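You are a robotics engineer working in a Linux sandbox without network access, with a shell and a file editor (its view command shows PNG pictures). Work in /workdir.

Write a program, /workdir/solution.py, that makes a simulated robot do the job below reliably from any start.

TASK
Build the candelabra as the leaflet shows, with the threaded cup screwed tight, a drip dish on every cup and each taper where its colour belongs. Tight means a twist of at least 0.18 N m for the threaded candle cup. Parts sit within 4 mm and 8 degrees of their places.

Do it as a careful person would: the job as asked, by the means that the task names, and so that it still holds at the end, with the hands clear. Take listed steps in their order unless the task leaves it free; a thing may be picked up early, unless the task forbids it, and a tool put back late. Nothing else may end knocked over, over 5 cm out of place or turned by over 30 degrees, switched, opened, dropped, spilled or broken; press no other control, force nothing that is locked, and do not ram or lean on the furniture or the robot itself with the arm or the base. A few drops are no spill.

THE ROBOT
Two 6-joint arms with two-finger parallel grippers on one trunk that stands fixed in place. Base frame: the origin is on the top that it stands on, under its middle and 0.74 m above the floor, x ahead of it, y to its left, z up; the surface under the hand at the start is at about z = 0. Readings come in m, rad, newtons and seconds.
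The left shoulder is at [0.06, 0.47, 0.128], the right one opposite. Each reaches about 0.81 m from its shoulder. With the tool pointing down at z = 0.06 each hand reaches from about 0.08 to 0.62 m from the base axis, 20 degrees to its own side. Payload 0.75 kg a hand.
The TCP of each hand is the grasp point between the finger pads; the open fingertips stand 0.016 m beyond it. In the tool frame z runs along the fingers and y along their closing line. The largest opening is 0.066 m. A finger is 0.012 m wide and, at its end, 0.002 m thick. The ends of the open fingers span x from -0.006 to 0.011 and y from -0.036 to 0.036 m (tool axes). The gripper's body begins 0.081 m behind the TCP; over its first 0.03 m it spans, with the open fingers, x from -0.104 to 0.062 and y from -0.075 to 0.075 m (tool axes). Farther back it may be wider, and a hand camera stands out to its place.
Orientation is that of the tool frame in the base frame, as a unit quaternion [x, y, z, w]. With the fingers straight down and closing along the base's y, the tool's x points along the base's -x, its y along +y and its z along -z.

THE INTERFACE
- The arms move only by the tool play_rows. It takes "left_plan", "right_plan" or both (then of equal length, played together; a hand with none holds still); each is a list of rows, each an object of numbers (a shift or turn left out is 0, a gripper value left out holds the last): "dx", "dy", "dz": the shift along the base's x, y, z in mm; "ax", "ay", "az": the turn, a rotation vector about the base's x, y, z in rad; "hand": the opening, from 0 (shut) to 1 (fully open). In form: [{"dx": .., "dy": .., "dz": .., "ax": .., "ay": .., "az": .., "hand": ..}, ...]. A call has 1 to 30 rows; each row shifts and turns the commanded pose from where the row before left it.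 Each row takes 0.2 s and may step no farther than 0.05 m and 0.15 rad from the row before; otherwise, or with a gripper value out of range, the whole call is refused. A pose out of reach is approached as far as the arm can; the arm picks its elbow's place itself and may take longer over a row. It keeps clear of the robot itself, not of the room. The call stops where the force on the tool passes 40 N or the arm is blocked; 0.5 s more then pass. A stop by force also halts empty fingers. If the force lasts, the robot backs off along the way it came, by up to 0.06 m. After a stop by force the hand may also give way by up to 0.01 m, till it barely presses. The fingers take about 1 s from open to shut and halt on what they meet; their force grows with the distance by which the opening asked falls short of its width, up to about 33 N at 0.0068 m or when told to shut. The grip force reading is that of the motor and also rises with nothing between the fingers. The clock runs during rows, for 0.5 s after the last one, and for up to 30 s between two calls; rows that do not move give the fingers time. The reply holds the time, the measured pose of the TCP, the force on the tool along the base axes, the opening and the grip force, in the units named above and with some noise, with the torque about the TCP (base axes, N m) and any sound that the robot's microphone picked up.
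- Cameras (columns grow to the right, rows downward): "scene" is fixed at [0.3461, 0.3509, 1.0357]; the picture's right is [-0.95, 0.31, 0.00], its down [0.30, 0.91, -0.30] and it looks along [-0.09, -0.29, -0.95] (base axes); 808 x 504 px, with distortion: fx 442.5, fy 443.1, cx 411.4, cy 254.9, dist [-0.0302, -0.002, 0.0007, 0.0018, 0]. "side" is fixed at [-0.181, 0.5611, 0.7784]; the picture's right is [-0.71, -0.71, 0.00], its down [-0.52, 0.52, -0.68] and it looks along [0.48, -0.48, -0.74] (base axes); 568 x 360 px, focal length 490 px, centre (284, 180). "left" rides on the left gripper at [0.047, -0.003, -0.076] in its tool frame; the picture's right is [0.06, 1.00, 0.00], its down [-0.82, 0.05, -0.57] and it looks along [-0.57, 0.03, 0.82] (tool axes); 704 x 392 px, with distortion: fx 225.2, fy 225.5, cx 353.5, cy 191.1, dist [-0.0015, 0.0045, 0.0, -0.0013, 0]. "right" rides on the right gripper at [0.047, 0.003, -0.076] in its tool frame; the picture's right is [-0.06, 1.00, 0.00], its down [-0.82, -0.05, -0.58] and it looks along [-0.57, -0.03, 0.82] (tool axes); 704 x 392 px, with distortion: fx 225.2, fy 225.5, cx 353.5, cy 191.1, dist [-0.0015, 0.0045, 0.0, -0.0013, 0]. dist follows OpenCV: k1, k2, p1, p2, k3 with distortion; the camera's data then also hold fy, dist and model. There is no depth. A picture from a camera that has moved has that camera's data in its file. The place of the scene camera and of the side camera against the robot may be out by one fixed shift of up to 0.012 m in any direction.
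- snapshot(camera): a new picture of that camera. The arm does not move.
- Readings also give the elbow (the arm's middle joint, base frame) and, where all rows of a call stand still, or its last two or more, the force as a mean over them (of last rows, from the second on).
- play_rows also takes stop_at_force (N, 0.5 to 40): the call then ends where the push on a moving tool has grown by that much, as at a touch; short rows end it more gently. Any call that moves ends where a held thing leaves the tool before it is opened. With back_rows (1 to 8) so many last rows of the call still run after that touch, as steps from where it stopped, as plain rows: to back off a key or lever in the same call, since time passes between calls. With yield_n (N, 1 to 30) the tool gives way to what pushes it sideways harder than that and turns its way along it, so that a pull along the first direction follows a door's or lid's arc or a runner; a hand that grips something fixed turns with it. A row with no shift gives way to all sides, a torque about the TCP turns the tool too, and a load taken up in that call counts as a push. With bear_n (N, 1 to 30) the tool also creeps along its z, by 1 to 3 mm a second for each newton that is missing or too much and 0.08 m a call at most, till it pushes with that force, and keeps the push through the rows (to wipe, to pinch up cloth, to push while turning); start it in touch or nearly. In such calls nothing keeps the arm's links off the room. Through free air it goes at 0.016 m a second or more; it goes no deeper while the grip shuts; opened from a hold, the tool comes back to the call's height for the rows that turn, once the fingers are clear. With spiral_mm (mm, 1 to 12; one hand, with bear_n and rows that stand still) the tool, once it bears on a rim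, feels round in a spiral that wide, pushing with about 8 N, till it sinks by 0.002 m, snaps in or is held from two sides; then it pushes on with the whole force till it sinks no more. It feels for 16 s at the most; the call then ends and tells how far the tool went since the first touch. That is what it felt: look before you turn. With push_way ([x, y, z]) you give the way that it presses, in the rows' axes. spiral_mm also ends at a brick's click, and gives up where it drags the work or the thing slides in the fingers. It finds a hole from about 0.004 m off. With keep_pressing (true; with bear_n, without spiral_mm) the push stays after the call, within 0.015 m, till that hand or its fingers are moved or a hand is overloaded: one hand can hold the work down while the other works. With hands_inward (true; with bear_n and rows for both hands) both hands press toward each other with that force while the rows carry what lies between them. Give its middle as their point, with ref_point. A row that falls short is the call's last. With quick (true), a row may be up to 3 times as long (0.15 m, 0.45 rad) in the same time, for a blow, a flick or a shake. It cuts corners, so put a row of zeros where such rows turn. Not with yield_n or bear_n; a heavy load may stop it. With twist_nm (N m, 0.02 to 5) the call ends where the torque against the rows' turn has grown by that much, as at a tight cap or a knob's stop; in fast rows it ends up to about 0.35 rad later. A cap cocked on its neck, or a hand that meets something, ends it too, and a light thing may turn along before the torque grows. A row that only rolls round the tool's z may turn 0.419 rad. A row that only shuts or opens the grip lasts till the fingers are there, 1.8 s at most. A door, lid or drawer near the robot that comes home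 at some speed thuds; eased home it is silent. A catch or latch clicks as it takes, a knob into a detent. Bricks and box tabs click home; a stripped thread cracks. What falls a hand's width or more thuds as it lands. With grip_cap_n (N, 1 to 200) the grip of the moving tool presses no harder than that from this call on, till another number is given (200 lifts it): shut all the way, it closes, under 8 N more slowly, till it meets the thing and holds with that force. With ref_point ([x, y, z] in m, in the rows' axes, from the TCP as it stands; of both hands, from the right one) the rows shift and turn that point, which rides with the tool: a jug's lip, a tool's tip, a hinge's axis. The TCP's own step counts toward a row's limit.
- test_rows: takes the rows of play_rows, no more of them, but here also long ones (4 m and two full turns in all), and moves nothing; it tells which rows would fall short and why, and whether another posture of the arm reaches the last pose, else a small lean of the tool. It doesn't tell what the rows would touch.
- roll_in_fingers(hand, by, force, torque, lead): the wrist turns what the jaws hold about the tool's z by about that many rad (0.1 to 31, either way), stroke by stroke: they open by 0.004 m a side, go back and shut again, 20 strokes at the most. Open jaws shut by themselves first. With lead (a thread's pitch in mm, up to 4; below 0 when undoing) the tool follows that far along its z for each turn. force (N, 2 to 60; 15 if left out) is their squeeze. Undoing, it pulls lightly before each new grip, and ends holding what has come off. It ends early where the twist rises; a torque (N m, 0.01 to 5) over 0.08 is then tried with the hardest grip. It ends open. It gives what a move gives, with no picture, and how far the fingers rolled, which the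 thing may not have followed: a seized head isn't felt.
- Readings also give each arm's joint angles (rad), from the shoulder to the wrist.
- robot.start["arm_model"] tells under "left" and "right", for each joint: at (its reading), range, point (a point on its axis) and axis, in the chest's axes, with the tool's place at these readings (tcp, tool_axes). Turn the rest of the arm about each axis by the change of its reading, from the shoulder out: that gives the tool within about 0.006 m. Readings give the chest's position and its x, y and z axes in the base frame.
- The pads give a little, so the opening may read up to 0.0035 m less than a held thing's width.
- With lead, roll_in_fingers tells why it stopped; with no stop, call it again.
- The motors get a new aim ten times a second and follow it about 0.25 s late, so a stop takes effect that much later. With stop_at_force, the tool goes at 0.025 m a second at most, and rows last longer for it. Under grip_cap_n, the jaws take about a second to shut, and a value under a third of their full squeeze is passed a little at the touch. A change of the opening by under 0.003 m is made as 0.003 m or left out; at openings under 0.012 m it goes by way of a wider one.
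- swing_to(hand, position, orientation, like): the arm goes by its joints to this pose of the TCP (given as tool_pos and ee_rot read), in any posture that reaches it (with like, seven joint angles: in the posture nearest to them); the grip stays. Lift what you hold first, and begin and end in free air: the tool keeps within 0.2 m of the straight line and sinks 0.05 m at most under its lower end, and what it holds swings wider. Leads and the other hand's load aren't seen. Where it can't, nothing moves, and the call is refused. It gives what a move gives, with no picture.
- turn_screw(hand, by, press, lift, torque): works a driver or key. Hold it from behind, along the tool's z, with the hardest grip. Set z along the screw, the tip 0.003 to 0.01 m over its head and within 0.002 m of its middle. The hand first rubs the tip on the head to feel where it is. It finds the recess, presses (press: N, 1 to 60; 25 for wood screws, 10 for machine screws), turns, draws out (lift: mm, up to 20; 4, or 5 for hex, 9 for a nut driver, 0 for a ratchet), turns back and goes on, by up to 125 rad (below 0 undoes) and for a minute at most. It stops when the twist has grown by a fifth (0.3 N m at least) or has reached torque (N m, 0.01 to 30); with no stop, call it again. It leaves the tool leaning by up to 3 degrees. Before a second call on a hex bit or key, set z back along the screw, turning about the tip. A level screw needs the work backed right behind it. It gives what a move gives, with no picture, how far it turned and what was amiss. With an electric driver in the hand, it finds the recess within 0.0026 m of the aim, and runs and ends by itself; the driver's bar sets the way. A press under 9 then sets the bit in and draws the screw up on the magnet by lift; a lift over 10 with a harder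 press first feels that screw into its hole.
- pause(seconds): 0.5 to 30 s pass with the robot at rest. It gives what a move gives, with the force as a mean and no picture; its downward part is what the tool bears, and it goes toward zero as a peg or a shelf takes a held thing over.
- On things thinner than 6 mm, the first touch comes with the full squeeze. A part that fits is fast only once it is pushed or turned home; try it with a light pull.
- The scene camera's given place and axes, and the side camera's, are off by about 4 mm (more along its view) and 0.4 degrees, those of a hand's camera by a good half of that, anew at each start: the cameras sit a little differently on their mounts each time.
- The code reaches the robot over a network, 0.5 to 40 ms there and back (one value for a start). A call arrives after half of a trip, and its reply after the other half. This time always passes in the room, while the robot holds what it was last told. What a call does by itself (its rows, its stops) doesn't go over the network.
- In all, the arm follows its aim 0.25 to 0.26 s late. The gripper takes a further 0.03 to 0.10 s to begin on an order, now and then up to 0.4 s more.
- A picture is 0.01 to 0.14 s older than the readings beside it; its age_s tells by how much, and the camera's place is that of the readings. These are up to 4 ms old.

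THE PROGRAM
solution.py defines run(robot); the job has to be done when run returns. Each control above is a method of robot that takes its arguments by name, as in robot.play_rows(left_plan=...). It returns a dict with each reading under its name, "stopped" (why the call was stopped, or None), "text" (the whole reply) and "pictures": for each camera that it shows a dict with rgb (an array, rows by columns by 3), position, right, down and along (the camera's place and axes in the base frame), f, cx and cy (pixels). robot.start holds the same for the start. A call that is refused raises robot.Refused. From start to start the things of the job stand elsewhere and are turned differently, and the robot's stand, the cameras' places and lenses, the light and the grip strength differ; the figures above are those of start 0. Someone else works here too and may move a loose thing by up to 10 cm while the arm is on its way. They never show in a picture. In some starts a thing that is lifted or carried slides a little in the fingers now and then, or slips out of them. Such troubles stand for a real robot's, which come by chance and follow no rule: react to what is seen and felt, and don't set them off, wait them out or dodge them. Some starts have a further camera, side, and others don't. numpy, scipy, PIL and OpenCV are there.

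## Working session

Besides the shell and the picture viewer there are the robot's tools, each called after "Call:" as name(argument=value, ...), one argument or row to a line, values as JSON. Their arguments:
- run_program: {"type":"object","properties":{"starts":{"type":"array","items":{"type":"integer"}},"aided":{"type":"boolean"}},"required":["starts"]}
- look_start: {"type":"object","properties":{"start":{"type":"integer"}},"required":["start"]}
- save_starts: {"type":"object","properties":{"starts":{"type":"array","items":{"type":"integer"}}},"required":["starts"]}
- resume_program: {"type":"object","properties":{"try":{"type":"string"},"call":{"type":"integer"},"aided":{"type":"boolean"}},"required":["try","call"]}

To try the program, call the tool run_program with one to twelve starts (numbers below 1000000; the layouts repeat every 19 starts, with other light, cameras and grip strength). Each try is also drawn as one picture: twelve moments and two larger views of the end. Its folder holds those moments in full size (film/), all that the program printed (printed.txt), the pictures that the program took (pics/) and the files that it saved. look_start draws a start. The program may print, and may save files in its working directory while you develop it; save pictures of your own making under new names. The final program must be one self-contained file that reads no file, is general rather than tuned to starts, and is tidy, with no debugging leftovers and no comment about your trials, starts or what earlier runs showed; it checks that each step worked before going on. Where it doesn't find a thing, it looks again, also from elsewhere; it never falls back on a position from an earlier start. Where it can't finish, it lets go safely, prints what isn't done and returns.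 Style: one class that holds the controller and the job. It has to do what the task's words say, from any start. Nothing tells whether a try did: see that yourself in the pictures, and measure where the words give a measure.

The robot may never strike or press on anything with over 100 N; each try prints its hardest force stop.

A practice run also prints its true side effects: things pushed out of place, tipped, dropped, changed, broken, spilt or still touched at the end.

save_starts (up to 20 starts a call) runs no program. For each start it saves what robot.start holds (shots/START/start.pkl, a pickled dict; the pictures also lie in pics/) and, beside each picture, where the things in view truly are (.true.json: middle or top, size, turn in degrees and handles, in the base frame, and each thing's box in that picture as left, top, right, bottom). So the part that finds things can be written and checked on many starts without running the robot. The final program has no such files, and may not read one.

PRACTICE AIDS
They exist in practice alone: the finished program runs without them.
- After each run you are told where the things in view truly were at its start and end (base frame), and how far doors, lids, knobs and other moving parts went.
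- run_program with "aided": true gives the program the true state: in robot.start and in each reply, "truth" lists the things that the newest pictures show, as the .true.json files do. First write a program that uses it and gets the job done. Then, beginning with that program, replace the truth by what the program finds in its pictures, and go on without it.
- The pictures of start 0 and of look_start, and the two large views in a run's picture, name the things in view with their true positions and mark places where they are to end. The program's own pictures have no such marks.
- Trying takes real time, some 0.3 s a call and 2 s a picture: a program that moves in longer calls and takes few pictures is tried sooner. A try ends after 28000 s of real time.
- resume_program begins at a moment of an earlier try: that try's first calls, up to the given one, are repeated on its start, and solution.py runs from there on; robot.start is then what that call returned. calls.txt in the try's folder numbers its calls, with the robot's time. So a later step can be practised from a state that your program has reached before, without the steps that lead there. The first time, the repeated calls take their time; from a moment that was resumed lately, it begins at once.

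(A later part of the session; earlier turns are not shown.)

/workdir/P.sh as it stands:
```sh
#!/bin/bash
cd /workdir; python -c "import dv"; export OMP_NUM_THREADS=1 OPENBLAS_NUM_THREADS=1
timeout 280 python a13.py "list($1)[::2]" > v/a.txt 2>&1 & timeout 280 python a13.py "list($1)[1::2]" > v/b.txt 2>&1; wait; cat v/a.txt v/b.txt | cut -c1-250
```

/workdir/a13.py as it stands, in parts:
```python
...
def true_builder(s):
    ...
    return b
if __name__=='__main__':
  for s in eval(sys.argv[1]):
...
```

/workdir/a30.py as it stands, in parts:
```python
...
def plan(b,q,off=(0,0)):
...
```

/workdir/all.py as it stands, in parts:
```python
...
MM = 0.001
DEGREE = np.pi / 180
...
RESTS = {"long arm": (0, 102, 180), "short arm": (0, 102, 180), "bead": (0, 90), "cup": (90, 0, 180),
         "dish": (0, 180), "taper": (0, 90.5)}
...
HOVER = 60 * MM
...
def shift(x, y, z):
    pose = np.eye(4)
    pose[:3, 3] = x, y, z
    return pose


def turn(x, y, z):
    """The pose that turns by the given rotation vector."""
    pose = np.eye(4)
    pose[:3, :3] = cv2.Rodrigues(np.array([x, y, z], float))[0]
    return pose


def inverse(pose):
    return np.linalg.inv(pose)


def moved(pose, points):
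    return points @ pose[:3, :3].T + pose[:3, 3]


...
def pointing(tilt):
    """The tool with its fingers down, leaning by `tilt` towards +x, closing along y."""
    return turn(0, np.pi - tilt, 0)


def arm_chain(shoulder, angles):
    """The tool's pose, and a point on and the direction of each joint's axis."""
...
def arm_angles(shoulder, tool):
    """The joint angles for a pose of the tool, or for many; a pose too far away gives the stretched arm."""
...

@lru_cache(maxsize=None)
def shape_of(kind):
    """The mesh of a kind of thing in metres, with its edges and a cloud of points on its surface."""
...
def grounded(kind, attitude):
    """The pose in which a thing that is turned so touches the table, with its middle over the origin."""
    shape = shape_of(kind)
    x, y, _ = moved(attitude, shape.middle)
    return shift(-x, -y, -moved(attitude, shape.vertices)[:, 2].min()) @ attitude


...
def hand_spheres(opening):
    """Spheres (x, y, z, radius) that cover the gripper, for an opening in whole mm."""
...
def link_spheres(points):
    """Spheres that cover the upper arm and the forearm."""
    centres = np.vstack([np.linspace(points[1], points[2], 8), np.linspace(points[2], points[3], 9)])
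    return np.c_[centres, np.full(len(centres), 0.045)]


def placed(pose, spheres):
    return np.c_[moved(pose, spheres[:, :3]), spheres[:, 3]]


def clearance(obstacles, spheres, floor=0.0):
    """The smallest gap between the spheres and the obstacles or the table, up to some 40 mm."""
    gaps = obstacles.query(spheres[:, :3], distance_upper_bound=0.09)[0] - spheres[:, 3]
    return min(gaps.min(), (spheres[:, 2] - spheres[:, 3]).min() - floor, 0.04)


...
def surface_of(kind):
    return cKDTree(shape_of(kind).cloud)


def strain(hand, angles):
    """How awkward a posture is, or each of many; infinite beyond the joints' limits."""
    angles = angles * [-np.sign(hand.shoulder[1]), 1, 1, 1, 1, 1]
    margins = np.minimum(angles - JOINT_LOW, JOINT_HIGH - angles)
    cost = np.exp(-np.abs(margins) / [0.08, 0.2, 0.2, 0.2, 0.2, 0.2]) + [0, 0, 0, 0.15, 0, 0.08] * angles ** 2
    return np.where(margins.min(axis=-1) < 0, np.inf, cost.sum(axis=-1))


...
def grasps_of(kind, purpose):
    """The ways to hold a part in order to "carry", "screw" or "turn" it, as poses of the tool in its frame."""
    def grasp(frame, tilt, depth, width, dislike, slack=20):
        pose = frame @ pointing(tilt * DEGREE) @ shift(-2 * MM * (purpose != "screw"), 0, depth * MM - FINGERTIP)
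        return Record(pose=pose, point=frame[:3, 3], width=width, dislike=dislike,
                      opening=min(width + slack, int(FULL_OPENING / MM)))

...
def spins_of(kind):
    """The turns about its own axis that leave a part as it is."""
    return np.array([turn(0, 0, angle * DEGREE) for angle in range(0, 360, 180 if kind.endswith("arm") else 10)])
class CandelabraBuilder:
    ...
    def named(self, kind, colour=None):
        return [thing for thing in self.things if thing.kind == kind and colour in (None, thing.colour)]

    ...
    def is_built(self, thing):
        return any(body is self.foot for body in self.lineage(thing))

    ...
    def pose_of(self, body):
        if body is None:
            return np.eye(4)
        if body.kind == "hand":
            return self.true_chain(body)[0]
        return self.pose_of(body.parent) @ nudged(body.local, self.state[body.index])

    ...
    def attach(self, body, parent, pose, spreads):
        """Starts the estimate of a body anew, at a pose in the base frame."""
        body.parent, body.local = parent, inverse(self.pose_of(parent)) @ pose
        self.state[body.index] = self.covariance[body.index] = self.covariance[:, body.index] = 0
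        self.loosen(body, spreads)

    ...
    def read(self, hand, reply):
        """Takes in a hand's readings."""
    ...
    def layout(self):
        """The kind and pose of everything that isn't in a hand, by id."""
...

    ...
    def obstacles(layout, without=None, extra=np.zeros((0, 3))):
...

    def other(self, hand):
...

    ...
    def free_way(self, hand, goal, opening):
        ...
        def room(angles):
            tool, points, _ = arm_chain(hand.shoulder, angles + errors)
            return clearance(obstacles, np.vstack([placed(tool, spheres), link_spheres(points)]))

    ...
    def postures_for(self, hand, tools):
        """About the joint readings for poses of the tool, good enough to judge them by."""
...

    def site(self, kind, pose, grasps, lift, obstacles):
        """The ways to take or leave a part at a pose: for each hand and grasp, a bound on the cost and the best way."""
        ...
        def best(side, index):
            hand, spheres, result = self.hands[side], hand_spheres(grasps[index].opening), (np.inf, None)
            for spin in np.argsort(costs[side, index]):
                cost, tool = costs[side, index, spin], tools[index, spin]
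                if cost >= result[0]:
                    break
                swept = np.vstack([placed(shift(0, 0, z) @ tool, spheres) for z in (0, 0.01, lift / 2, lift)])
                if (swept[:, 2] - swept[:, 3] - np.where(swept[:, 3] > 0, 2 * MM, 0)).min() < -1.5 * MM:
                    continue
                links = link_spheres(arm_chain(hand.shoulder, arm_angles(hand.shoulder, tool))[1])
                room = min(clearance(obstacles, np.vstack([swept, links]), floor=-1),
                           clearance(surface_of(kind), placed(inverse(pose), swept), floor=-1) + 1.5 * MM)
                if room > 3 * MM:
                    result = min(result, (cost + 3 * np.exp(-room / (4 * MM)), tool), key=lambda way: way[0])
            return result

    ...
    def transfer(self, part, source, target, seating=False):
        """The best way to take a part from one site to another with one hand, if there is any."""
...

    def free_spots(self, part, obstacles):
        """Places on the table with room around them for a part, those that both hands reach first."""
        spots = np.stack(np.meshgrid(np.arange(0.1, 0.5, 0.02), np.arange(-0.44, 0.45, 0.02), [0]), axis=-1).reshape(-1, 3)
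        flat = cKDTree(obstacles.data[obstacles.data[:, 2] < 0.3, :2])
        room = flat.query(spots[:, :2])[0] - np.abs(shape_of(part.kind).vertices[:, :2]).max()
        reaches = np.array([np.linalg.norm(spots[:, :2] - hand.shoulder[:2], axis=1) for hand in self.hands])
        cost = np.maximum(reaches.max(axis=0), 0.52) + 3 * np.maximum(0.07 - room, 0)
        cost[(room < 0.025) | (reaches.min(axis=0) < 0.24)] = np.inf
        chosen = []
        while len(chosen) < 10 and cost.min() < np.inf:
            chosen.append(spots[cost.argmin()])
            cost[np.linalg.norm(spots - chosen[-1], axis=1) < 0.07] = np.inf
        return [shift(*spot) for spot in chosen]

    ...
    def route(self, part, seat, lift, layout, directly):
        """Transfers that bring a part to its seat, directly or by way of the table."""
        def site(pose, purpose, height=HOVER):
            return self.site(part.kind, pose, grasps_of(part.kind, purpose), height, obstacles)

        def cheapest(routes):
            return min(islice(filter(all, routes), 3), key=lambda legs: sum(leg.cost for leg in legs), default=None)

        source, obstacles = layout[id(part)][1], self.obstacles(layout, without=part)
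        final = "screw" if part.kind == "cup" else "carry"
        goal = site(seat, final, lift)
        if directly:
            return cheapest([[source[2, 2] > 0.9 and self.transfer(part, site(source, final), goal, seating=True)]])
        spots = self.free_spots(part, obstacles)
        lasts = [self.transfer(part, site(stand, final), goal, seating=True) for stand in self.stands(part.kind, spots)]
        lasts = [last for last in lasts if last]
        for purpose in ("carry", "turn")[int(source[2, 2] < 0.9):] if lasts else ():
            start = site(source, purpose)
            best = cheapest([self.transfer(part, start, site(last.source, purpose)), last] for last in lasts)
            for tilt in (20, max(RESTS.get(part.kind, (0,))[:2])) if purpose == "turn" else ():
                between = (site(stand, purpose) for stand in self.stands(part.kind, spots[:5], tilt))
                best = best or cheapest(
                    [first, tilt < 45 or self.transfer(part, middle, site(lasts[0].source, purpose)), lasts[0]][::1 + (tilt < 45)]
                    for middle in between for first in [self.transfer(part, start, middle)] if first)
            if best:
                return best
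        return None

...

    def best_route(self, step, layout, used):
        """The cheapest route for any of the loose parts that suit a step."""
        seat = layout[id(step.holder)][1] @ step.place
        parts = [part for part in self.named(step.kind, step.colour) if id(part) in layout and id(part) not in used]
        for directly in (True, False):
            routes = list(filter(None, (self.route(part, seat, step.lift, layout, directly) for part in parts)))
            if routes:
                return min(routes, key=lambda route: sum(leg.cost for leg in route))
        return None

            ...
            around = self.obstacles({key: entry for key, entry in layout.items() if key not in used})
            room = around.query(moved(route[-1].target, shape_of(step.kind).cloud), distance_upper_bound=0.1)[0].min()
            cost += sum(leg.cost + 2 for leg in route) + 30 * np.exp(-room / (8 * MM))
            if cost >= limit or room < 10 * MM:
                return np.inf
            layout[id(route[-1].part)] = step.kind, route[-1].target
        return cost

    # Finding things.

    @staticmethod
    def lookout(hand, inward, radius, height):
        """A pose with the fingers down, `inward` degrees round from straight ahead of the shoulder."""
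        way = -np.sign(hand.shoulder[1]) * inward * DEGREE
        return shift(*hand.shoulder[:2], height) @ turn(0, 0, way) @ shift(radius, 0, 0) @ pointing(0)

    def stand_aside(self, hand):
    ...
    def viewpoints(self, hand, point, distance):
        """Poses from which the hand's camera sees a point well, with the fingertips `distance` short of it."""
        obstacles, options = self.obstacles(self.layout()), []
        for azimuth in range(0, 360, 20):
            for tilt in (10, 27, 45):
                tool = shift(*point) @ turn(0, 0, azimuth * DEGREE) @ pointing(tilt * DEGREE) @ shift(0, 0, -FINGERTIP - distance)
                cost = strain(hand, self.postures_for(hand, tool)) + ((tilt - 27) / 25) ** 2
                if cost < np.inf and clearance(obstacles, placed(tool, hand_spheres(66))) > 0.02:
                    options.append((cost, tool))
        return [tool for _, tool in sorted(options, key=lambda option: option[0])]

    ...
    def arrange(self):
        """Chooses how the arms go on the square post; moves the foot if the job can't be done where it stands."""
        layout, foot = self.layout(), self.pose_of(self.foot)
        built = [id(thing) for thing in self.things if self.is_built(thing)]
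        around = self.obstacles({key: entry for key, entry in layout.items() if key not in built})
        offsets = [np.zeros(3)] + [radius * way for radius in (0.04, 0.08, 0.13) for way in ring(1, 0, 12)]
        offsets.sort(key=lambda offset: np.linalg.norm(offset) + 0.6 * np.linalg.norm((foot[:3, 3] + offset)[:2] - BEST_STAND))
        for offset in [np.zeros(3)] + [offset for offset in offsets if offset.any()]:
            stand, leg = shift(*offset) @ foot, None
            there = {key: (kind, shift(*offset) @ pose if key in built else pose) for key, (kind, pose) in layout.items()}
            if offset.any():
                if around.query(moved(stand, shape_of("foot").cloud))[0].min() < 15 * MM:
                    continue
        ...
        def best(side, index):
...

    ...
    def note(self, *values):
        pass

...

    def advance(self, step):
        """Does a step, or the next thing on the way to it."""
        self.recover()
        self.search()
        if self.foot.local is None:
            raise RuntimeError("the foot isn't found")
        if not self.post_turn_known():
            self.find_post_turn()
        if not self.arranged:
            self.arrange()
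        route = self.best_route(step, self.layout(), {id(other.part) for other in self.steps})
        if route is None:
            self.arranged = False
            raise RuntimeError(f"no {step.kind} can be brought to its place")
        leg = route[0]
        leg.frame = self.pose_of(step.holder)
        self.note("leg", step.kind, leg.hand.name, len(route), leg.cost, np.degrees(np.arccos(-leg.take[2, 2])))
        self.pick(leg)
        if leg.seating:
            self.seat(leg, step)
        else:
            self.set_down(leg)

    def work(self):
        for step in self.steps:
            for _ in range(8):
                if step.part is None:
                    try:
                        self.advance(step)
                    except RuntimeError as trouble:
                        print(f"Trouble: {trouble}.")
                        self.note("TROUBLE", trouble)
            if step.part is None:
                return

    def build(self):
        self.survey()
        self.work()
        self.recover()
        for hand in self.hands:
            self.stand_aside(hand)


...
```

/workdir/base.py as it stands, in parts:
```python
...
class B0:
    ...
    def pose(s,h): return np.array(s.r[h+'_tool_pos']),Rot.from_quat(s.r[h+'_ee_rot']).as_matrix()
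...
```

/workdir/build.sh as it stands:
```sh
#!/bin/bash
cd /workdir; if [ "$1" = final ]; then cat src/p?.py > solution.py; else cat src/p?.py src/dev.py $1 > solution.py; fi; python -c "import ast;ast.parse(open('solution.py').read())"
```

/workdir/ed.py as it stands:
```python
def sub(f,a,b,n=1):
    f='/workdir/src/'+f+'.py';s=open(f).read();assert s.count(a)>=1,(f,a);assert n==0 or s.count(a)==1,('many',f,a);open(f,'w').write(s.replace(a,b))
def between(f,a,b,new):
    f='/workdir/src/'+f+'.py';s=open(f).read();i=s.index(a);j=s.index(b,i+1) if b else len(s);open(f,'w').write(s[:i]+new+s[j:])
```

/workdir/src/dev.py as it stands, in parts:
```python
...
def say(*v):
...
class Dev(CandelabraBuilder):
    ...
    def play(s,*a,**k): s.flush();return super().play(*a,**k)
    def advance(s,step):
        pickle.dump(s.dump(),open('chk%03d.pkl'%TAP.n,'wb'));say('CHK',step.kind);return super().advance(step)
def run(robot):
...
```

```bash
cd /workdir && export OMP_NUM_THREADS=1 OPENBLAS_NUM_THREADS=1 && cat > e_4.py <<'E'
from ed import *
between('p3','def clearance','@lru_cache(maxsize=None)\ndef surface_of','''def clearance(obstacles, spheres, most=0.04):
    """The smallest gap between the spheres and the obstacles, up to `most`."""
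    for radius in np.unique(spheres[:, 3])[::-1]:
        if most > 0:
            gaps = obstacles.query(spheres[spheres[:, 3] == radius, :3], distance_upper_bound=radius + most)[0] - radius
            most = min(most, gaps.min())
    return most


def headroom(spheres):
    """The smallest gap between the spheres and the table."""
    return (spheres[:, 2] - spheres[:, 3]).min()


''')
sub('p5','''            return clearance(obstacles, np.vstack([placed(tool, spheres), link_spheres(points)]))''','''            arm = np.vstack([placed(tool, spheres), link_spheres(points)])
            return clearance(obstacles, arm, min(headroom(arm), 0.035))''')
between('p5','                swept = np.vstack','                if room > 3','''                swept = np.vstack([placed(shift(0, 0, z) @ tool, spheres) for z in (0, 0.012, lift / 2, lift)])
                if headroom(swept) < -1.5 * MM or headroom(swept[swept[:, 3] > 0]) < 2 * MM:
                    continue
                links = link_spheres(arm_chain(hand.shoulder, arm_angles(hand.shoulder, tool))[1])
                room = clearance(surface_of(kind), placed(inverse(pose), swept), 10 * MM) + 1.5 * MM
                room = clearance(obstacles, np.vstack([swept, links]), room)
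''')
sub('p6','placed(tool, hand_spheres(66))) > 0.02','placed(tool, hand_spheres(66)), 0.03) > 0.02')
E
python e_4.py; cat > a31.py <<'E'
from a13 import *
def draw(b,L,extra=()):
    im=np.full((760,1200,3),255,np.uint8);px=lambda p:(int(600-p[1]*1000),int(700-p[0]*1000))
    for k,P in L.values():
        for p in moved(P,shape_of(k).cloud):
            if p[2]<.3: cv2.circle(im,px(p),1,(200-int(p[2]*600),100,int(p[2]*800)),-1)
    for h in b.hands:
        s=-np.sign(h.shoulder[1]);cv2.line(im,px(h.shoulder),px(h.shoulder+.6*np.array([np.cos(1.33),s*np.sin(1.33),0])),(0,160,0));cv2.circle(im,px(h.shoulder),550,(0,160,0))
    for p,c in extra: cv2.circle(im,px(p),8,c,2)
    return cv2.resize(im,None,fx=.55,fy=.55,interpolation=cv2.INTER_AREA)
ims=[]
for s in(16,17,18,14):
    b=true_builder(s);L=b.layout();used={id(b.foot),id(b.post)};L[id(b.post)]=('post',L[id(b.post)][1]@turn(0,0,np.pi/2))
    for st in b.steps[:4]: p=b.named(st.kind)[0];L[id(p)]=(st.kind,L[id(st.holder)][1]@st.place)
    cup=b.named('cup')[0];O=b.obstacles(L,cup);st=b.steps[4];spots=b.free_spots(cup,O);goal=b.site('cup',L[id(b.post)][1]@st.place,grasps_of('cup','screw'),st.lift,O)
    la=[b.transfer(cup,b.site('cup',P,grasps_of('cup','screw'),HOVER,O),goal) for P in spots];G=grasps_of('cup','turn');S=b.site('cup',L[id(cup)][1],G,HOVER,O)
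    print(s,goal.bounds.ravel(),[(side,round(float(np.degrees(np.arctan2(-g.pose[0,2],-g.pose[2,2])))),g.opening,round(float(S.best(side,i)[0]),1)) for side in(0,1) for i,g in enumerate(G) if S.best(side,i)[1] is not None and g.opening!=39])
    ims.append(draw(b,L,[(P[:3,3],(0,0,255) if l else (0,0,0)) for P,l in zip(spots,la)]))
cv2.imwrite('v/z.png',np.vstack([np.hstack(ims[:2]),np.hstack(ims[2:])]))
E
python a31.py
```

```text
16 [ inf 0.67] [(0, -55, 47, 0.8), (0, -70, 47, 0.4), (0, -90, 47, 0.5), (0, -110, 47, 1.0), (0, -135, 47, 1.8), (0, 45, 47, 2.6), (0, 55, 47, 2.1), (0, 70, 47, 1.6), (0, 90, 47, 1.2), (0, 110, 47, 1.1), (0, 135, 47, 1.3), (0, -63, 66, 1.1), (0, -63, 66, 0.3)]
17 [inf inf] [(0, -90, 47, 0.7), (0, -110, 47, 1.1), (0, -135, 47, 1.7), (0, 70, 47, 1.2), (0, 90, 47, 0.8), (0, 110, 47, 0.8), (0, 135, 47, 1.0), (0, -63, 66, 0.3), (0, -63, 66, 2.3)]
18 [ inf 0.68] [(0, -55, 47, 1.6), (0, -70, 47, 1.2), (0, -90, 47, 1.1), (0, -110, 47, 1.8), (0, -135, 47, 4.4), (0, 45, 47, 4.5), (0, 55, 47, 3.9), (0, 70, 47, 3.3), (0, 90, 47, 2.7), (0, 110, 47, 2.5), (0, -63, 66, 1.2), (0, -63, 66, 0.5)]
14 [inf inf] [(0, -110, 47, 4.4), (0, -135, 47, 3.6), (0, 90, 47, 2.3), (0, 110, 47, 1.2), (0, 135, 47, 1.1), (0, -63, 66, 1.4), (0, -63, 66, 1.7)]
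```

View /workdir/v/z.png

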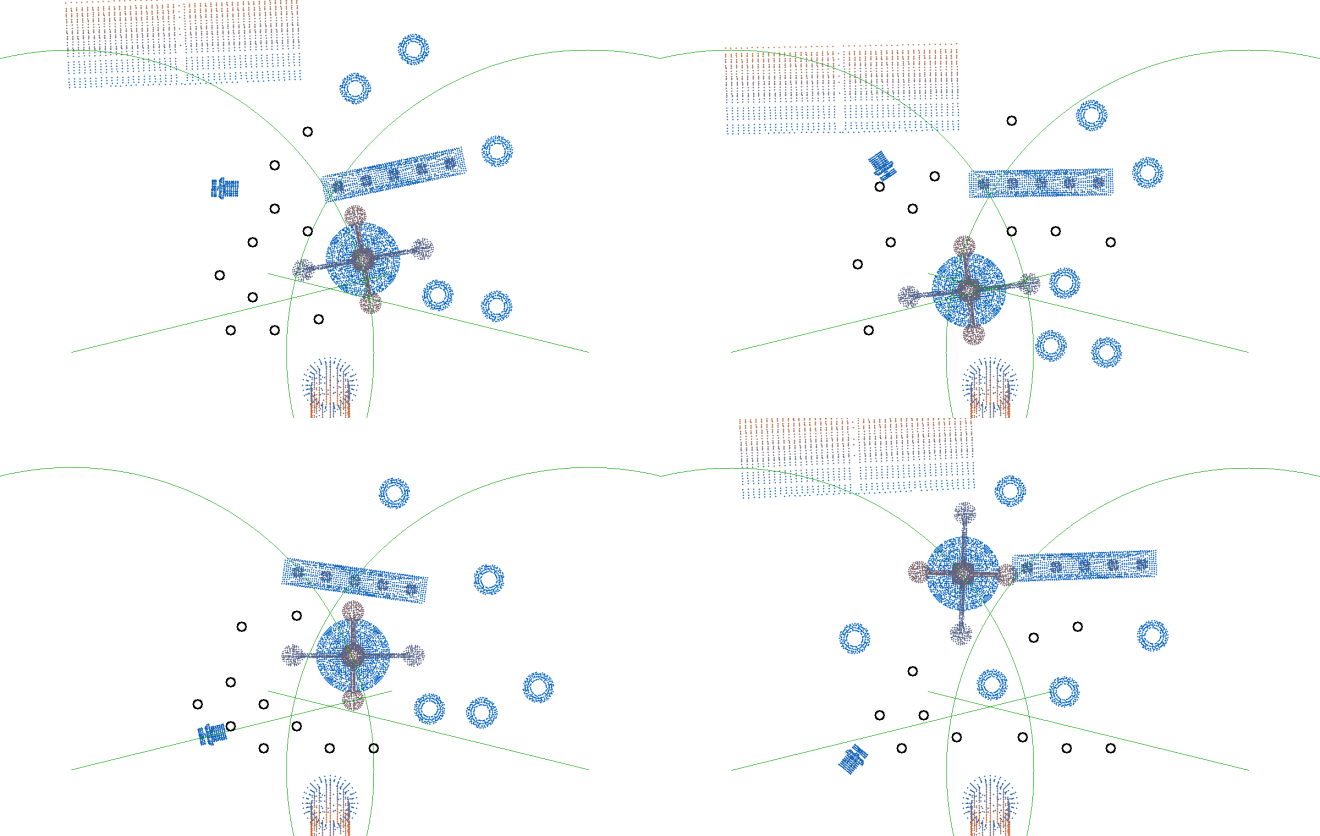

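```bash
cd /workdir && export OMP_NUM_THREADS=1 OPENBLAS_NUM_THREADS=1 && cat > e_5.py <<'E'
from ed import *
between('p5','    def free_spots',None,'''    def free_spots(self, kind, obstacles):
        """Places on the table with room around them for a part: some that both hands reach, and some for each."""
        spots = np.array([shift(x, y, 0) for x in np.arange(0.08, 0.56, 0.02) for y in np.arange(-0.46, 0.47, 0.02)])
        flat = cKDTree(obstacles.data[obstacles.data[:, 2] < 0.3, :2])
        room = flat.query(spots[:, :2, 3])[0] - np.abs(shape_of(kind).vertices[:, :2]).max()
        tools = spots[:, None] @ np.array([spin @ shift(0, 0, 0.05) @ pointing(tilt * DEGREE)
                                           for spin in spins_of("cup")[::4] for tilt in (10, 35)])
        left, right = (strain(hand, self.postures_for(hand, tools)).min(axis=1) for hand in self.hands)
        crowding = np.where(room > 0.025, 40 * np.maximum(0.08 - room, 0) + 2 * np.abs(spots[:, 1, 3]), np.inf)
        chosen = []
        for cost in [left + right] * 6 + [3 * left, 3 * right] * 3:
            if (cost + crowding).min() < np.inf:
                chosen.append(spots[np.argmin(cost + crowding)])
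                crowding[np.linalg.norm((spots - chosen[-1])[:, :2, 3], axis=1) < 0.06] = np.inf
        return chosen

    @staticmethod
    def stands(kind, spots, tilt=0):
        """Poses in which a part may be set down at the spots, tilted by so many degrees."""
        rest = grounded(kind, turn(tilt * DEGREE, 0, 0))
        yaws = range(0, 360, 45) if tilt else range(0, 180, 45) if kind.endswith("arm") else (0,)
        return [spot @ turn(0, 0, yaw * DEGREE) @ rest for spot in spots for yaw in yaws]

    def route(self, part, seat, lift, layout, stops):
        """Transfers that bring a part to its seat, with so many stops on the table; None if there are none."""
        @lru_cache(maxsize=None)
        def site(place, purpose):
            return self.site(part.kind, poses[place], grasps_of(part.kind, purpose), HOVER, obstacles)

        @lru_cache(maxsize=None)
        def leg(start, end):
            purposes = ("carry", "turn") if upright[start] and upright[end] else ("turn",)
            return next(filter(None, (self.transfer(part, site(start, each), site(end, each)) for each in purposes)), None)

        @lru_cache(maxsize=None)
        def last(start):
            return upright[start] and self.transfer(part, site(start, final), goal, seating=True)

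        poses, obstacles = [layout[id(part)][1]], self.obstacles(layout, without=part)
        final = "screw" if part.kind == "cup" else "carry"
        goal = self.site(part.kind, seat, grasps_of(part.kind, final), lift, obstacles)
        if stops:
            spots = self.free_spots(part.kind, obstacles)
            poses += self.stands(part.kind, spots)
            poses += self.stands(part.kind, spots[::2], max(RESTS[part.kind][:2])) if poses[0][2, 2] < 0.9 else []
        upright, places = [pose[2, 2] > 0.9 for pose in poses], range(1, len(poses))
        routes = [[[last(0)]],
                  ([leg(0, stop), last(stop)] for stop in places if last(stop)),
                  ([leg(0, first), leg(first, stop), last(stop)] for first in places if leg(0, first)
                   for stop in islice(filter(last, places), 3))][stops]
        return min(islice(filter(all, routes), 8), key=self.cost_of, default=None)

    @staticmethod
    def cost_of(route):
        return sum(leg.cost + 2 for leg in route)
''')
between('p6','    def best_route','    # Finding things.','''    def next_move(self, steps, layout, used):
        """Of the steps that the leaflet lets be next, the hardest one that can be done, and the best route for it."""
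        steps = [step for step in steps if step.kind == steps[0].kind][:1 if steps[0].kind == "dish" else None]
        for stops in range(3):
            moves = []
            for step in steps:
                seat = layout[id(step.holder)][1] @ step.place
                parts = [part for part in self.named(step.kind, step.colour) if id(part) in layout and id(part) not in used]
                routes = list(filter(None, (self.route(part, seat, step.lift, layout, stops) for part in parts)))
                moves += [(step, min(routes, key=self.cost_of))] if routes else []
            if moves:
                return max(moves, key=lambda move: self.cost_of(move[1]))
        return steps[0], None

    def steps_left(self):
        return [step for step in self.steps if step.part is None]

    def built_ids(self):
        return {id(thing) for thing in self.things if self.is_built(thing)}

    def rehearse(self, layout, limit):
        """The cost of all steps that are left, gone through in the mind; infinite if one can't be done."""
        layout, steps, used, cost = dict(layout), self.steps_left(), self.built_ids(), 0
        while steps:
            step, route = self.next_move(steps, layout, used)
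            if route is None:
                return np.inf
            used.add(id(route[-1].part))
            around = self.obstacles({key: entry for key, entry in layout.items() if key not in used})
            room = around.query(moved(route[-1].target, shape_of(step.kind).cloud), distance_upper_bound=0.1)[0].min()
            cost += self.cost_of(route) + 30 * np.exp(-room / (8 * MM))
            if cost >= limit or room < 10 * MM:
                return np.inf
            layout[id(route[-1].part)] = step.kind, route[-1].target
            steps = [other for other in steps if other is not step]
        return cost

''')
sub('p6','self.free_spots(part, obstacles)','self.free_spots(part.kind, obstacles)')
sub('p6','''        layout, foot = self.layout(), self.pose_of(self.foot)
        built = [id(thing) for thing in self.things if self.is_built(thing)]
''','''        layout, foot, built = self.layout(), self.pose_of(self.foot), self.built_ids()
''')
sub('p6','''    def advance(self, step):
        """Does a step, or the next thing on the way to it."""''','''    def advance(self):
        """Does a step, or the next thing on the way to it."""''')
sub('p6','''        route = self.best_route(step, self.layout(), {id(other.part) for other in self.steps})
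''','''        step, route = self.next_move(self.steps_left(), self.layout(), self.built_ids())
''')
between('p6','    def work(self)','    def build','''    def work(self):
        tries, left = 0, len(self.steps_left())
        while self.steps_left() and tries < 10:
            try:
                self.advance()
            except RuntimeError as trouble:
                print(f"Trouble: {trouble}.")
                self.note("TROUBLE", trouble)
            tries, left = (tries + 1 if len(self.steps_left()) == left else 0), len(self.steps_left())

''')
sub('dev','''def advance(s,step):''','''def advance(s):''')
sub('dev','''say('CHK',step.kind);return super().advance(step)''','''say('CHK');return super().advance()''')
E
python e_5.py; python - <<'E'
s=open('/workdir/a13.py').read()
i=s.index("if __name__")
s=s[:i]+'''def plan(b):
    L=b.layout();used=b.built_ids();out=[];steps=b.steps_left()
    while steps:
        t0=time.time();st,r=b.next_move(steps,L,used);steps=[x for x in steps if x is not st]
        p=r[-1].part if r else [p for p in b.named(st.kind,st.colour) if id(p) not in used][0]
        P=L[id(st.holder)][1]@st.place;used.add(id(p));room=b.obstacles({k:e for k,e in L.items() if k not in used}).query(moved(P,shape_of(st.kind).cloud))[0].min()
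        out.append((st.colour or st.kind)[:2]+':'+('+'.join('%s%.0f/%.1f'%(l.hand.name[0],np.degrees(np.arccos(-l.grasp.pose[2,2]))*-np.sign(l.grasp.pose[2,0]),l.cost) for l in r) if r else 'XXXX%s'%L[id(p)][1][:2,3])+('(room%.0f)'%(room*1e3) if room<.02 else '')+('[%.0fs]'%(time.time()-t0) if time.time()-t0>3 else ''))
        L[id(p)]=(st.kind,P)
    return ' '.join(out)
if __name__=='__main__':
  for s in eval(sys.argv[1]):
    b=true_builder(s);out=[];t0=time.time();b.note=lambda *v:out.append('%s q%d %.1f scr%.1f;'%(np.round(v[1][:2]*100).tolist(),*v[2:]) if v[3]<np.inf else '-')
    b.pick=lambda l:None;b.set_down=lambda l:b.attach(b.foot,None,l.target,np.zeros(6));b.arrange()
    print(s,' '.join(out),'%.0fs\\n    '%(time.time()-t0),plan(b),flush=True)
'''
open('/workdir/a13.py','w').write(s)
E
sed -i 's/timeout 280/timeout 540/g' P.sh; ./P.sh '[13,14,15,16,17,18,0,1,2,3,4,5,6,7,8,9,10,11,12]'
```

```text
13 - [0.0, 0.0] q1 67.6 scr0.3; 5s
     lo:l15/1.2 be:r46/2.9 sh:l15/0.8 co:l15/0.9 cu:l110/3.3+r-45/1.6+l0/1.5 di:l27/1.9 di:r27/1.7 di:l46/3.9 di:r27/1.0 di:r40/2.4 bl:l40/2.7 bl:r40/1.8 cr:l40/1.3 pi:r27/1.2 pi:r15/0.7+l27/0.6
15 [0.0, 0.0] q0 70.3 scr0.8; [0.0, 0.0] q1 63.3 scr0.8; 10s
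     lo:l15/1.6 be:l55/4.0+l15/0.6 sh:l15/0.8 co:l15/0.7 cu:l-45/2.1+l0/1.2 di:l27/1.2 di:r27/1.4 di:l27/1.7 di:r27/1.2 di:r40/1.8 bl:r52/2.9 cr:r46/2.0 bl:r27/1.4 pi:r27/0.7 pi:r15/0.7+l27/0.7
17 [4.0, 0.0] q0 70.7 scr1.1; [4.0, 0.0] q1 63.1 scr1.1; 18s
     lo:l27/1.2 be:l27/1.2 sh:l27/1.4 co:l27/1.0 cu:l-70/2.0+l-45/1.3+l0/1.4 di:r15/1.0 di:r27/2.0+l15/1.8[4s] di:r27/1.6 di:r27/3.4 di:r27/2.1 pi:r40/1.9 cr:r27/1.4 pi:r27/1.1 bl:l27/1.0 bl:r27/0.7
0 [0.0, 0.0] q0 55.3 scr0.5; - 6s
     lo:l15/1.5 be:l27/1.0 sh:l15/0.9 co:l15/0.8 cu:l55/2.1+l0/0.9 di:l27/2.2 di:r27/1.2 di:r27/1.2 di:r40/2.5+l27/1.0 di:r27/1.7 pi:l40/1.9 bl:l40/1.6 cr:r40/1.5 bl:r40/1.4 pi:r27/0.8
2 [0.0, 0.0] q0 58.8 scr0.5; - 9s
     lo:l15/1.3 be:l15/1.1 sh:l15/0.8 co:l15/0.9 cu:l55/3.9+l0/0.9 di:l15/1.0 di:r27/1.9 di:l27/2.0 di:r15/1.2 di:r40/2.1 cr:r40/1.5 pi:l40/1.4 bl:l27/1.4 bl:r40/1.6 pi:r27/0.6
4 [0.0, 0.0] q0 56.8 scr0.5; - 8s
     lo:l15/1.1 be:l15/0.7 sh:l15/1.1 co:l15/0.6 cu:l-45/1.9+l0/0.9 di:r15/1.0 di:l15/1.1 di:r40/2.9 di:r40/3.2 di:r46/2.8 pi:r46/1.9 bl:l40/1.9 cr:r40/1.6 pi:r27/1.4 bl:r27/0.5
6 [0.0, 0.0] q0 57.6 scr0.8; - 10s
     lo:l27/1.4 be:l27/0.9 sh:l27/2.6 co:l27/1.1 cu:l-45/2.0+r27/1.9+r0/1.2 di:r15/1.5 di:r15/1.0 di:r15/1.2 di:r15/2.0 di:l40/2.9 bl:r27/1.0 pi:r27/0.8 cr:r27/0.7 pi:r27/0.6 bl:r15/0.5
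8 [0.0, 0.0] q0 60.9 scr2.1; [0.0, 0.0] q1 60.0 scr2.1; 6s
     lo:l15/1.6 be:l27/1.3 sh:l15/2.1 co:l27/1.4 cu:l-45/1.7+l0/2.4 di:l15/0.9 di:r27/2.4 di:l27/2.1 di:r27/1.4 di:r27/2.0 pi:l40/2.2 bl:r40/1.9 bl:r40/2.0 cr:r40/1.7 pi:r27/0.8
10 - [0.0, 0.0] q1 59.0 scr2.0; 10s
     lo:l27/1.0 be:l27/1.0 sh:l15/1.7 co:l27/1.1 cu:l45/1.8+r40/2.0+r0/2.6 di:l15/0.8 di:r15/0.9 di:l40/2.2 di:r27/2.5 di:r40/2.8 bl:r40/1.6 pi:r27/1.0 cr:r27/0.7 bl:r27/0.7 pi:r27/0.6
12 [0.0, 0.0] q0 56.0 scr1.6; - 4s
     lo:l15/1.2 be:l15/0.8 sh:l15/0.8 co:l15/0.7 cu:l45/1.8+l0/2.0 di:l27/1.7 di:r27/1.2 di:l27/1.8 di:r27/1.1 di:r40/1.8 bl:r52/2.9 pi:r52/2.9 cr:r40/1.6 bl:r27/0.9 pi:r27/0.7
14 [-3.0, 2.0] q0 65.5 scr2.0; - 10s
     lo:l27/1.0 be:l27/0.8 sh:l27/1.0 co:l15/0.7 cu:l-90/2.8+l-45/1.4+l0/2.3 di:r27/1.0 di:l15/0.9 di:l27/2.1 di:r27/1.5 di:r40/1.8 pi:r52/2.6 cr:r46/2.0 pi:r40/1.4 bl:r27/0.6 bl:r27/1.2+l27/0.7
16 - [0.0, 0.0] q1 56.9 scr0.7; 3s
     lo:l27/1.6 be:l27/1.1 sh:l15/2.8 co:l27/1.2 cu:l-45/2.1+r27/1.4+r0/1.1 di:r15/0.9 di:r15/2.2 di:r27/1.3 di:r15/2.2 di:r27/1.1 pi:r27/1.0 bl:l27/0.8 cr:r27/0.7 pi:r27/0.7 bl:r15/0.5
18 - [0.0, 0.0] q1 58.3 scr0.7; 4s
     lo:l15/1.4 be:l27/1.5 sh:l15/2.1 co:l27/1.4 cu:l55/2.6+r40/2.1+r0/1.1 di:r15/1.9 di:r27/1.0 di:r15/1.8 di:r15/1.3 di:r15/1.4 cr:r27/1.2 pi:r27/0.9 pi:l40/1.3 bl:l27/0.5 bl:r27/0.5
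1 - [0.0, 0.0] q1 65.7 scr0.5; 8s
     lo:l15/1.6 be:l27/1.3 sh:l15/1.0 co:l15/0.6 cu:l90/4.4+l55/2.7+l0/0.9 di:r15/1.0 di:l40/2.5 di:r40/2.5 di:l40/2.6 di:r40/2.2 cr:r40/2.0 bl:l40/2.2 pi:r46/1.9 pi:r40/1.7 bl:r27/0.6
3 - [0.0, 4.0] q1 60.7 scr0.8; 7s
     lo:l15/1.1 be:l52/3.4 sh:l15/1.2 co:l15/0.8 cu:l-45/1.3+l0/1.2 di:l-20/5.4 di:r15/0.9 di:r27/1.9 di:r27/2.4 di:r27/1.9 bl:r46/2.7 cr:r40/1.3 pi:r40/1.5 pi:r27/1.1 bl:r27/0.5
5 [0.0, 0.0] q0 62.5 scr0.3; - 8s
     lo:l15/0.9 be:l15/2.0 sh:l27/1.9 co:l15/0.9 cu:l-45/1.5+l0/0.6 di:l27/1.5 di:r15/1.1 di:l40/2.6 di:r46/3.5 di:r40/2.4 cr:r46/2.6 pi:l46/2.5 pi:r40/2.2 bl:r27/0.6 bl:r15/0.7+l27/0.9
7 [0.0, 0.0] q0 66.3 scr0.6; - 5s
     lo:l46/5.8 be:r27/2.2 sh:l15/1.6 co:l15/1.0 cu:l-70/2.3+l-45/2.0+l0/1.0 di:l15/1.1 di:r15/1.3 di:r27/3.4 di:r27/2.0 di:r46/2.7 cr:r40/1.7 pi:l40/1.5 pi:r40/1.3 bl:l27/0.9 bl:r27/0.7
9 [0.0, 0.0] q0 56.8 scr0.7; - 8s
     lo:l27/2.1 be:l27/0.9 sh:l27/1.8 co:r27/1.2 cu:l90/3.3+r-45/2.5+r0/1.1 di:l27/1.6 di:r15/0.9 di:r15/1.4 di:r15/1.2 di:r15/1.3 bl:r27/1.0 pi:r27/0.7 cr:r27/0.7 pi:r27/0.7 bl:r15/0.5
11 [0.0, 0.0] q0 58.8 scr0.2; [0.0, 0.0] q1 57.7 scr0.2; 7s
     lo:l15/0.9 be:l15/0.7 sh:l15/1.3 co:l27/1.6 cu:l-45/1.9+l0/0.6 di:r27/1.1 di:l27/1.1 di:l27/1.8 di:l40/3.6 di:r40/2.7 cr:l40/1.4 pi:l40/1.5 pi:r52/2.7 bl:l46/2.3 bl:r27/0.8
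```

```bash
cd /workdir
./build.sh
```

```text
(no output)
```

Call:
run_program(
  starts=[12,3,8],
  aided=true,
)

```text
start 12: the program ran to its end; ended at 1551 s after 808 calls; force stops 0; side effects: none; picture: runs/018_start12/film.png
truly, at the start (base frame, m): candelabra foot middle [0.366, 0.061, 0.085], turned 13.0 degrees; long candelabra arm middle [0.249, 0.325, 0.023], turned -92.0 degrees; china bead middle [0.416, 0.382, 0.012], turned 119.0 degrees; short candelabra arm middle [0.327, 0.294, 0.023], turned -90.0 degrees; china collar middle [0.449, 0.21, 0.005], turned -178.0 degrees; drip dish middle [0.093, 0.011, 0.006], turned 78.0 degrees; blue taper middle [0.42, -0.071, 0.068], turned 0.0 degrees; drip dish middle [0.521, -0.065, 0.006], turned 108.0 degrees; blue taper middle [0.42, -0.227, 0.068], turned 0.0 degrees; drip dish middle [0.224, -0.161, 0.006], turned 119.0 degrees; pink taper middle [0.42, -0.279, 0.068], turned 0.0 degrees; drip dish middle [0.276, -0.259, 0.006], turned -84.0 degrees; pink taper middle [0.42, -0.123, 0.068], turned 0.0 degrees; drip dish middle [0.633, -0.189, 0.006], turned 132.0 degrees; cream taper middle [0.42, -0.175, 0.068], turned 0.0 degrees; threaded candle cup middle [0.097, 0.232, 0.019], turned 130.0 degrees
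truly, at the end (base frame, m): candelabra foot middle [0.366, 0.061, 0.085], turned 13.0 degrees; long candelabra arm middle [0.366, 0.062, 0.111], turned -167.0 degrees; china bead middle [0.367, 0.062, 0.118], turned 54.0 degrees; short candelabra arm middle [0.366, 0.062, 0.153], turned -76.0 degrees; china collar middle [0.366, 0.062, 0.153], turned 156.0 degrees; drip dish middle [0.347, 0.138, 0.156], turned -168.0 degrees; blue taper middle [0.42, -0.071, 0.068], turned 0.0 degrees; drip dish middle [0.386, -0.016, 0.156], turned 80.0 degrees; blue taper middle [0.42, -0.227, 0.068], turned 0.0 degrees; drip dish middle [0.472, 0.087, 0.114], turned 102.0 degrees; pink taper middle [0.42, -0.279, 0.068], turned 0.0 degrees; drip dish middle [0.276, -0.259, 0.006], turned -84.0 degrees; pink taper middle [0.42, -0.123, 0.068], turned 0.0 degrees; drip dish middle [0.259, 0.037, 0.114], turned -124.0 degrees; cream taper middle [0.42, -0.175, 0.068], turned 0.0 degrees; threaded candle cup middle [0.133, 0.205, 0.023], turned 46.0 degrees
Trouble: the foot isn't where it was.
Trouble: the foot isn't where it was.
Trouble: the foot isn't where it was.
Trouble: the foot isn't where it was.
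Trouble: the foot isn't where it was.
Trouble: the foot isn't where it was.
Trouble: the foot isn't where it was.
Trouble: the foot isn't where it was.
Trouble: the foot isn't where it was.
Trouble: the foot isn't where it was.
Trouble: the dish isn't where it was.
Trouble: the left arm was stopped on its way.
Trouble: the left arm was stopped on its way.
Trouble: the left arm was stopped on its way.
Trouble: the left arm was stopped on its way.
Trouble: the left arm was stopped on its way.
Trouble: the left arm was stopped on its way.
Trouble: the left arm was stopped on its way.
Trouble: the left arm was stopped on its way.
Trouble: the left arm was stopped on its way.
Trouble: the left arm was stopped on its way.
^^^^^^^^^^^^^^^^^^^^^^^^^^^
  File "solution.py", line 914, in follow
    if self.play(hand, [arm_chain(hand.shoulder, aim)[0] for aim in aims], **options) and not options.get("touching"):
       ~~~~~~~~~^^^^^^^^^^^^^^^^^^^^^^^^^^^^^^^^^^^^^^^^^^^^^^^^^^^^^^^^^^^^^^^^^^^^^
  File "solution.py", line 1593, in play
    def play(s,*a,**k): s.flush();return super().play(*a,**k)
                                         ~~~~~~~~~~~~^^^^^^^^
  File "solution.py", line 882, in play
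    raise RuntimeError(f"the {hand.name} arm was stopped on its way")
RuntimeError: the left arm was stopped on its way

start 3: the program ran to its end; ended at 122 s after 46 calls; force stops 0; side effects: none; picture: runs/018_start3/film.png
truly, at the start (base frame, m): candelabra foot middle [0.297, 0.002, 0.085], turned 3.0 degrees; long candelabra arm middle [0.179, 0.248, 0.023], turned 90.0 degrees; china bead middle [0.28, 0.169, 0.012], turned 37.0 degrees; short candelabra arm middle [0.285, 0.327, 0.023], turned 58.0 degrees; china collar middle [0.421, 0.433, 0.005], turned 78.0 degrees; drip dish middle [0.48, 0.027, 0.006], turned 74.0 degrees; blue taper middle [0.42, -0.071, 0.068], turned 0.0 degrees; drip dish middle [0.312, -0.201, 0.006], turned -159.0 degrees; blue taper middle [0.42, -0.227, 0.068], turned 0.0 degrees; drip dish middle [0.594, -0.148, 0.006], turned -112.0 degrees; pink taper middle [0.42, -0.279, 0.068], turned 0.0 degrees; drip dish middle [0.143, -0.089, 0.006], turned -4.0 degrees; pink taper middle [0.42, -0.123, 0.068], turned 0.0 degrees; drip dish middle [0.508, -0.122, 0.006], turned 144.0 degrees; cream taper middle [0.42, -0.175, 0.068], turned 0.0 degrees; threaded candle cup middle [0.412, 0.289, 0.019], turned 72.0 degrees
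truly, at the end (base frame, m): candelabra foot middle [0.347, 0.064, 0.085], turned 19.0 degrees; long candelabra arm middle [0.179, 0.248, 0.023], turned 90.0 degrees; china bead middle [0.28, 0.169, 0.012], turned 37.0 degrees; short candelabra arm middle [0.285, 0.327, 0.023], turned 58.0 degrees; china collar middle [0.421, 0.433, 0.005], turned 78.0 degrees; drip dish middle [0.48, 0.027, 0.006], turned 74.0 degrees; blue taper middle [0.42, -0.071, 0.068], turned 0.0 degrees; drip dish middle [0.312, -0.201, 0.006], turned -159.0 degrees; blue taper middle [0.42, -0.227, 0.068], turned 0.0 degrees; drip dish middle [0.594, -0.148, 0.006], turned -112.0 degrees; pink taper middle [0.42, -0.279, 0.068], turned 0.0 degrees; drip dish middle [0.143, -0.089, 0.006], turned -4.0 degrees; pink taper middle [0.42, -0.123, 0.068], turned 0.0 degrees; drip dish middle [0.508, -0.122, 0.006], turned 144.0 degrees; cream taper middle [0.42, -0.175, 0.068], turned 0.0 degrees; threaded candle cup middle [0.412, 0.289, 0.019], turned 72.0 degrees
Trouble: the foot slipped out of the fingers.
Trouble: the left arm was stopped on its way.
Trouble: the left arm was stopped on its way.
Trouble: the left arm was stopped on its way.
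Trouble: the left arm was stopped on its way.
Trouble: the left arm was stopped on its way.
Trouble: the left arm was stopped on its way.
Trouble: the left arm was stopped on its way.
Trouble: the left arm was stopped on its way.
Trouble: the left arm was stopped on its way.
^^^^^^^^^^^^^^^^^^^^^^^^^^^
  File "solution.py", line 914, in follow
    if self.play(hand, [arm_chain(hand.shoulder, aim)[0] for aim in aims], **options) and not options.get("touching"):
       ~~~~~~~~~^^^^^^^^^^^^^^^^^^^^^^^^^^^^^^^^^^^^^^^^^^^^^^^^^^^^^^^^^^^^^^^^^^^^^
  File "solution.py", line 1593, in play
    def play(s,*a,**k): s.flush();return super().play(*a,**k)
                                         ~~~~~~~~~~~~^^^^^^^^
  File "solution.py", line 882, in play
    raise RuntimeError(f"the {hand.name} arm was stopped on its way")
RuntimeError: the left arm was stopped on its way

start 8: the program ran to its end; ended at 992 s after 422 calls; force stops 0; side effects: candelabra pan is still touched; picture: runs/018_start8/film.png
truly, at the start (base frame, m): candelabra foot middle [0.174, 0.049, 0.085], turned -42.0 degrees; long candelabra arm middle [0.26, 0.363, 0.023], turned -93.0 degrees; china bead middle [0.11, 0.196, 0.012], turned 170.0 degrees; short candelabra arm middle [0.421, 0.324, 0.023], turned -99.0 degrees; china collar middle [0.339, 0.196, 0.005], turned -172.0 degrees; drip dish middle [0.561, -0.083, 0.006], turned 45.0 degrees; blue taper middle [0.425, -0.059, 0.068], turned -1.0 degrees; drip dish middle [0.22, -0.276, 0.006], turned -127.0 degrees; blue taper middle [0.421, -0.215, 0.068], turned -1.0 degrees; drip dish middle [0.279, -0.369, 0.006], turned -48.0 degrees; pink taper middle [0.42, -0.267, 0.068], turned -1.0 degrees; drip dish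 middle [0.32, -0.039, 0.006], turned -102.0 degrees; pink taper middle [0.424, -0.111, 0.068], turned -1.0 degrees; drip dish middle [0.384, 0.055, 0.006], turned -11.0 degrees; cream taper middle [0.423, -0.163, 0.068], turned -1.0 degrees; threaded candle cup middle [0.496, 0.246, 0.019], turned -8.0 degrees
truly, at the end (base frame, m): candelabra foot middle [0.174, 0.049, 0.085], turned -42.0 degrees; long candelabra arm middle [0.174, 0.049, 0.111], turned 138.0 degrees; china bead middle [0.173, 0.049, 0.118], turned -138.0 degrees; short candelabra arm middle [0.174, 0.049, 0.153], turned -132.0 degrees; china collar middle [0.173, 0.05, 0.153], turned 176.0 degrees; drip dish middle [0.257, -0.023, 0.113], turned 96.0 degrees; blue taper middle [0.425, -0.059, 0.068], turned -1.0 degrees; drip dish middle [0.225, -0.567, 0.273], turned 74.0 degrees; blue taper middle [0.421, -0.215, 0.068], turned -1.0 degrees; drip dish middle [0.279, -0.369, 0.006], turned -48.0 degrees; pink taper middle [0.42, -0.267, 0.068], turned -1.0 degrees; drip dish middle [0.227, 0.108, 0.155], turned -93.0 degrees; pink taper middle [0.424, -0.111, 0.068], turned -1.0 degrees; drip dish middle [0.09, 0.121, 0.114], turned -78.0 degrees; cream taper middle [0.423, -0.163, 0.068], turned -1.0 degrees; threaded candle cup middle [0.174, 0.049, 0.181], turned 40.0 degrees
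Trouble: the cup slipped out of the fingers.
Trouble: the foot isn't where it was.
Trouble: the foot isn't where it was.
Trouble: there is no room to set the dish down.
Trouble: there is no room to set the dish down.
Trouble: there is no room to set the dish down.
Trouble: there is no room to set the dish down.
Trouble: there is no room to set the dish down.
Trouble: there is no room to set the dish down.
Trouble: there is no room to set the dish down.
Trouble: there is no room to set the dish down.
Trouble: there is no room to set the dish down.
Traceback (most recent call last):
  File "solution.py", line 1603, in run
    else: b=Dev(TAP);MAIN(b)
                     ~~~~^^^
  File "solution.py", line 1608, in MAIN
    def MAIN(b): b.build()
                 ~~~~~~~^^
  File "solution.py", line 1557, in build
    self.recover()
    ~~~~~~~~~~~~^^
  File "solution.py", line 1519, in recover
    self.put_aside(hand)
    ~~~~~~~~~~~~~~^^^^^^
  File "solution.py", line 1419, in put_aside
    raise RuntimeError(f"there is no room to set the {part.kind} down")
RuntimeError: there is no room to set the dish down
```

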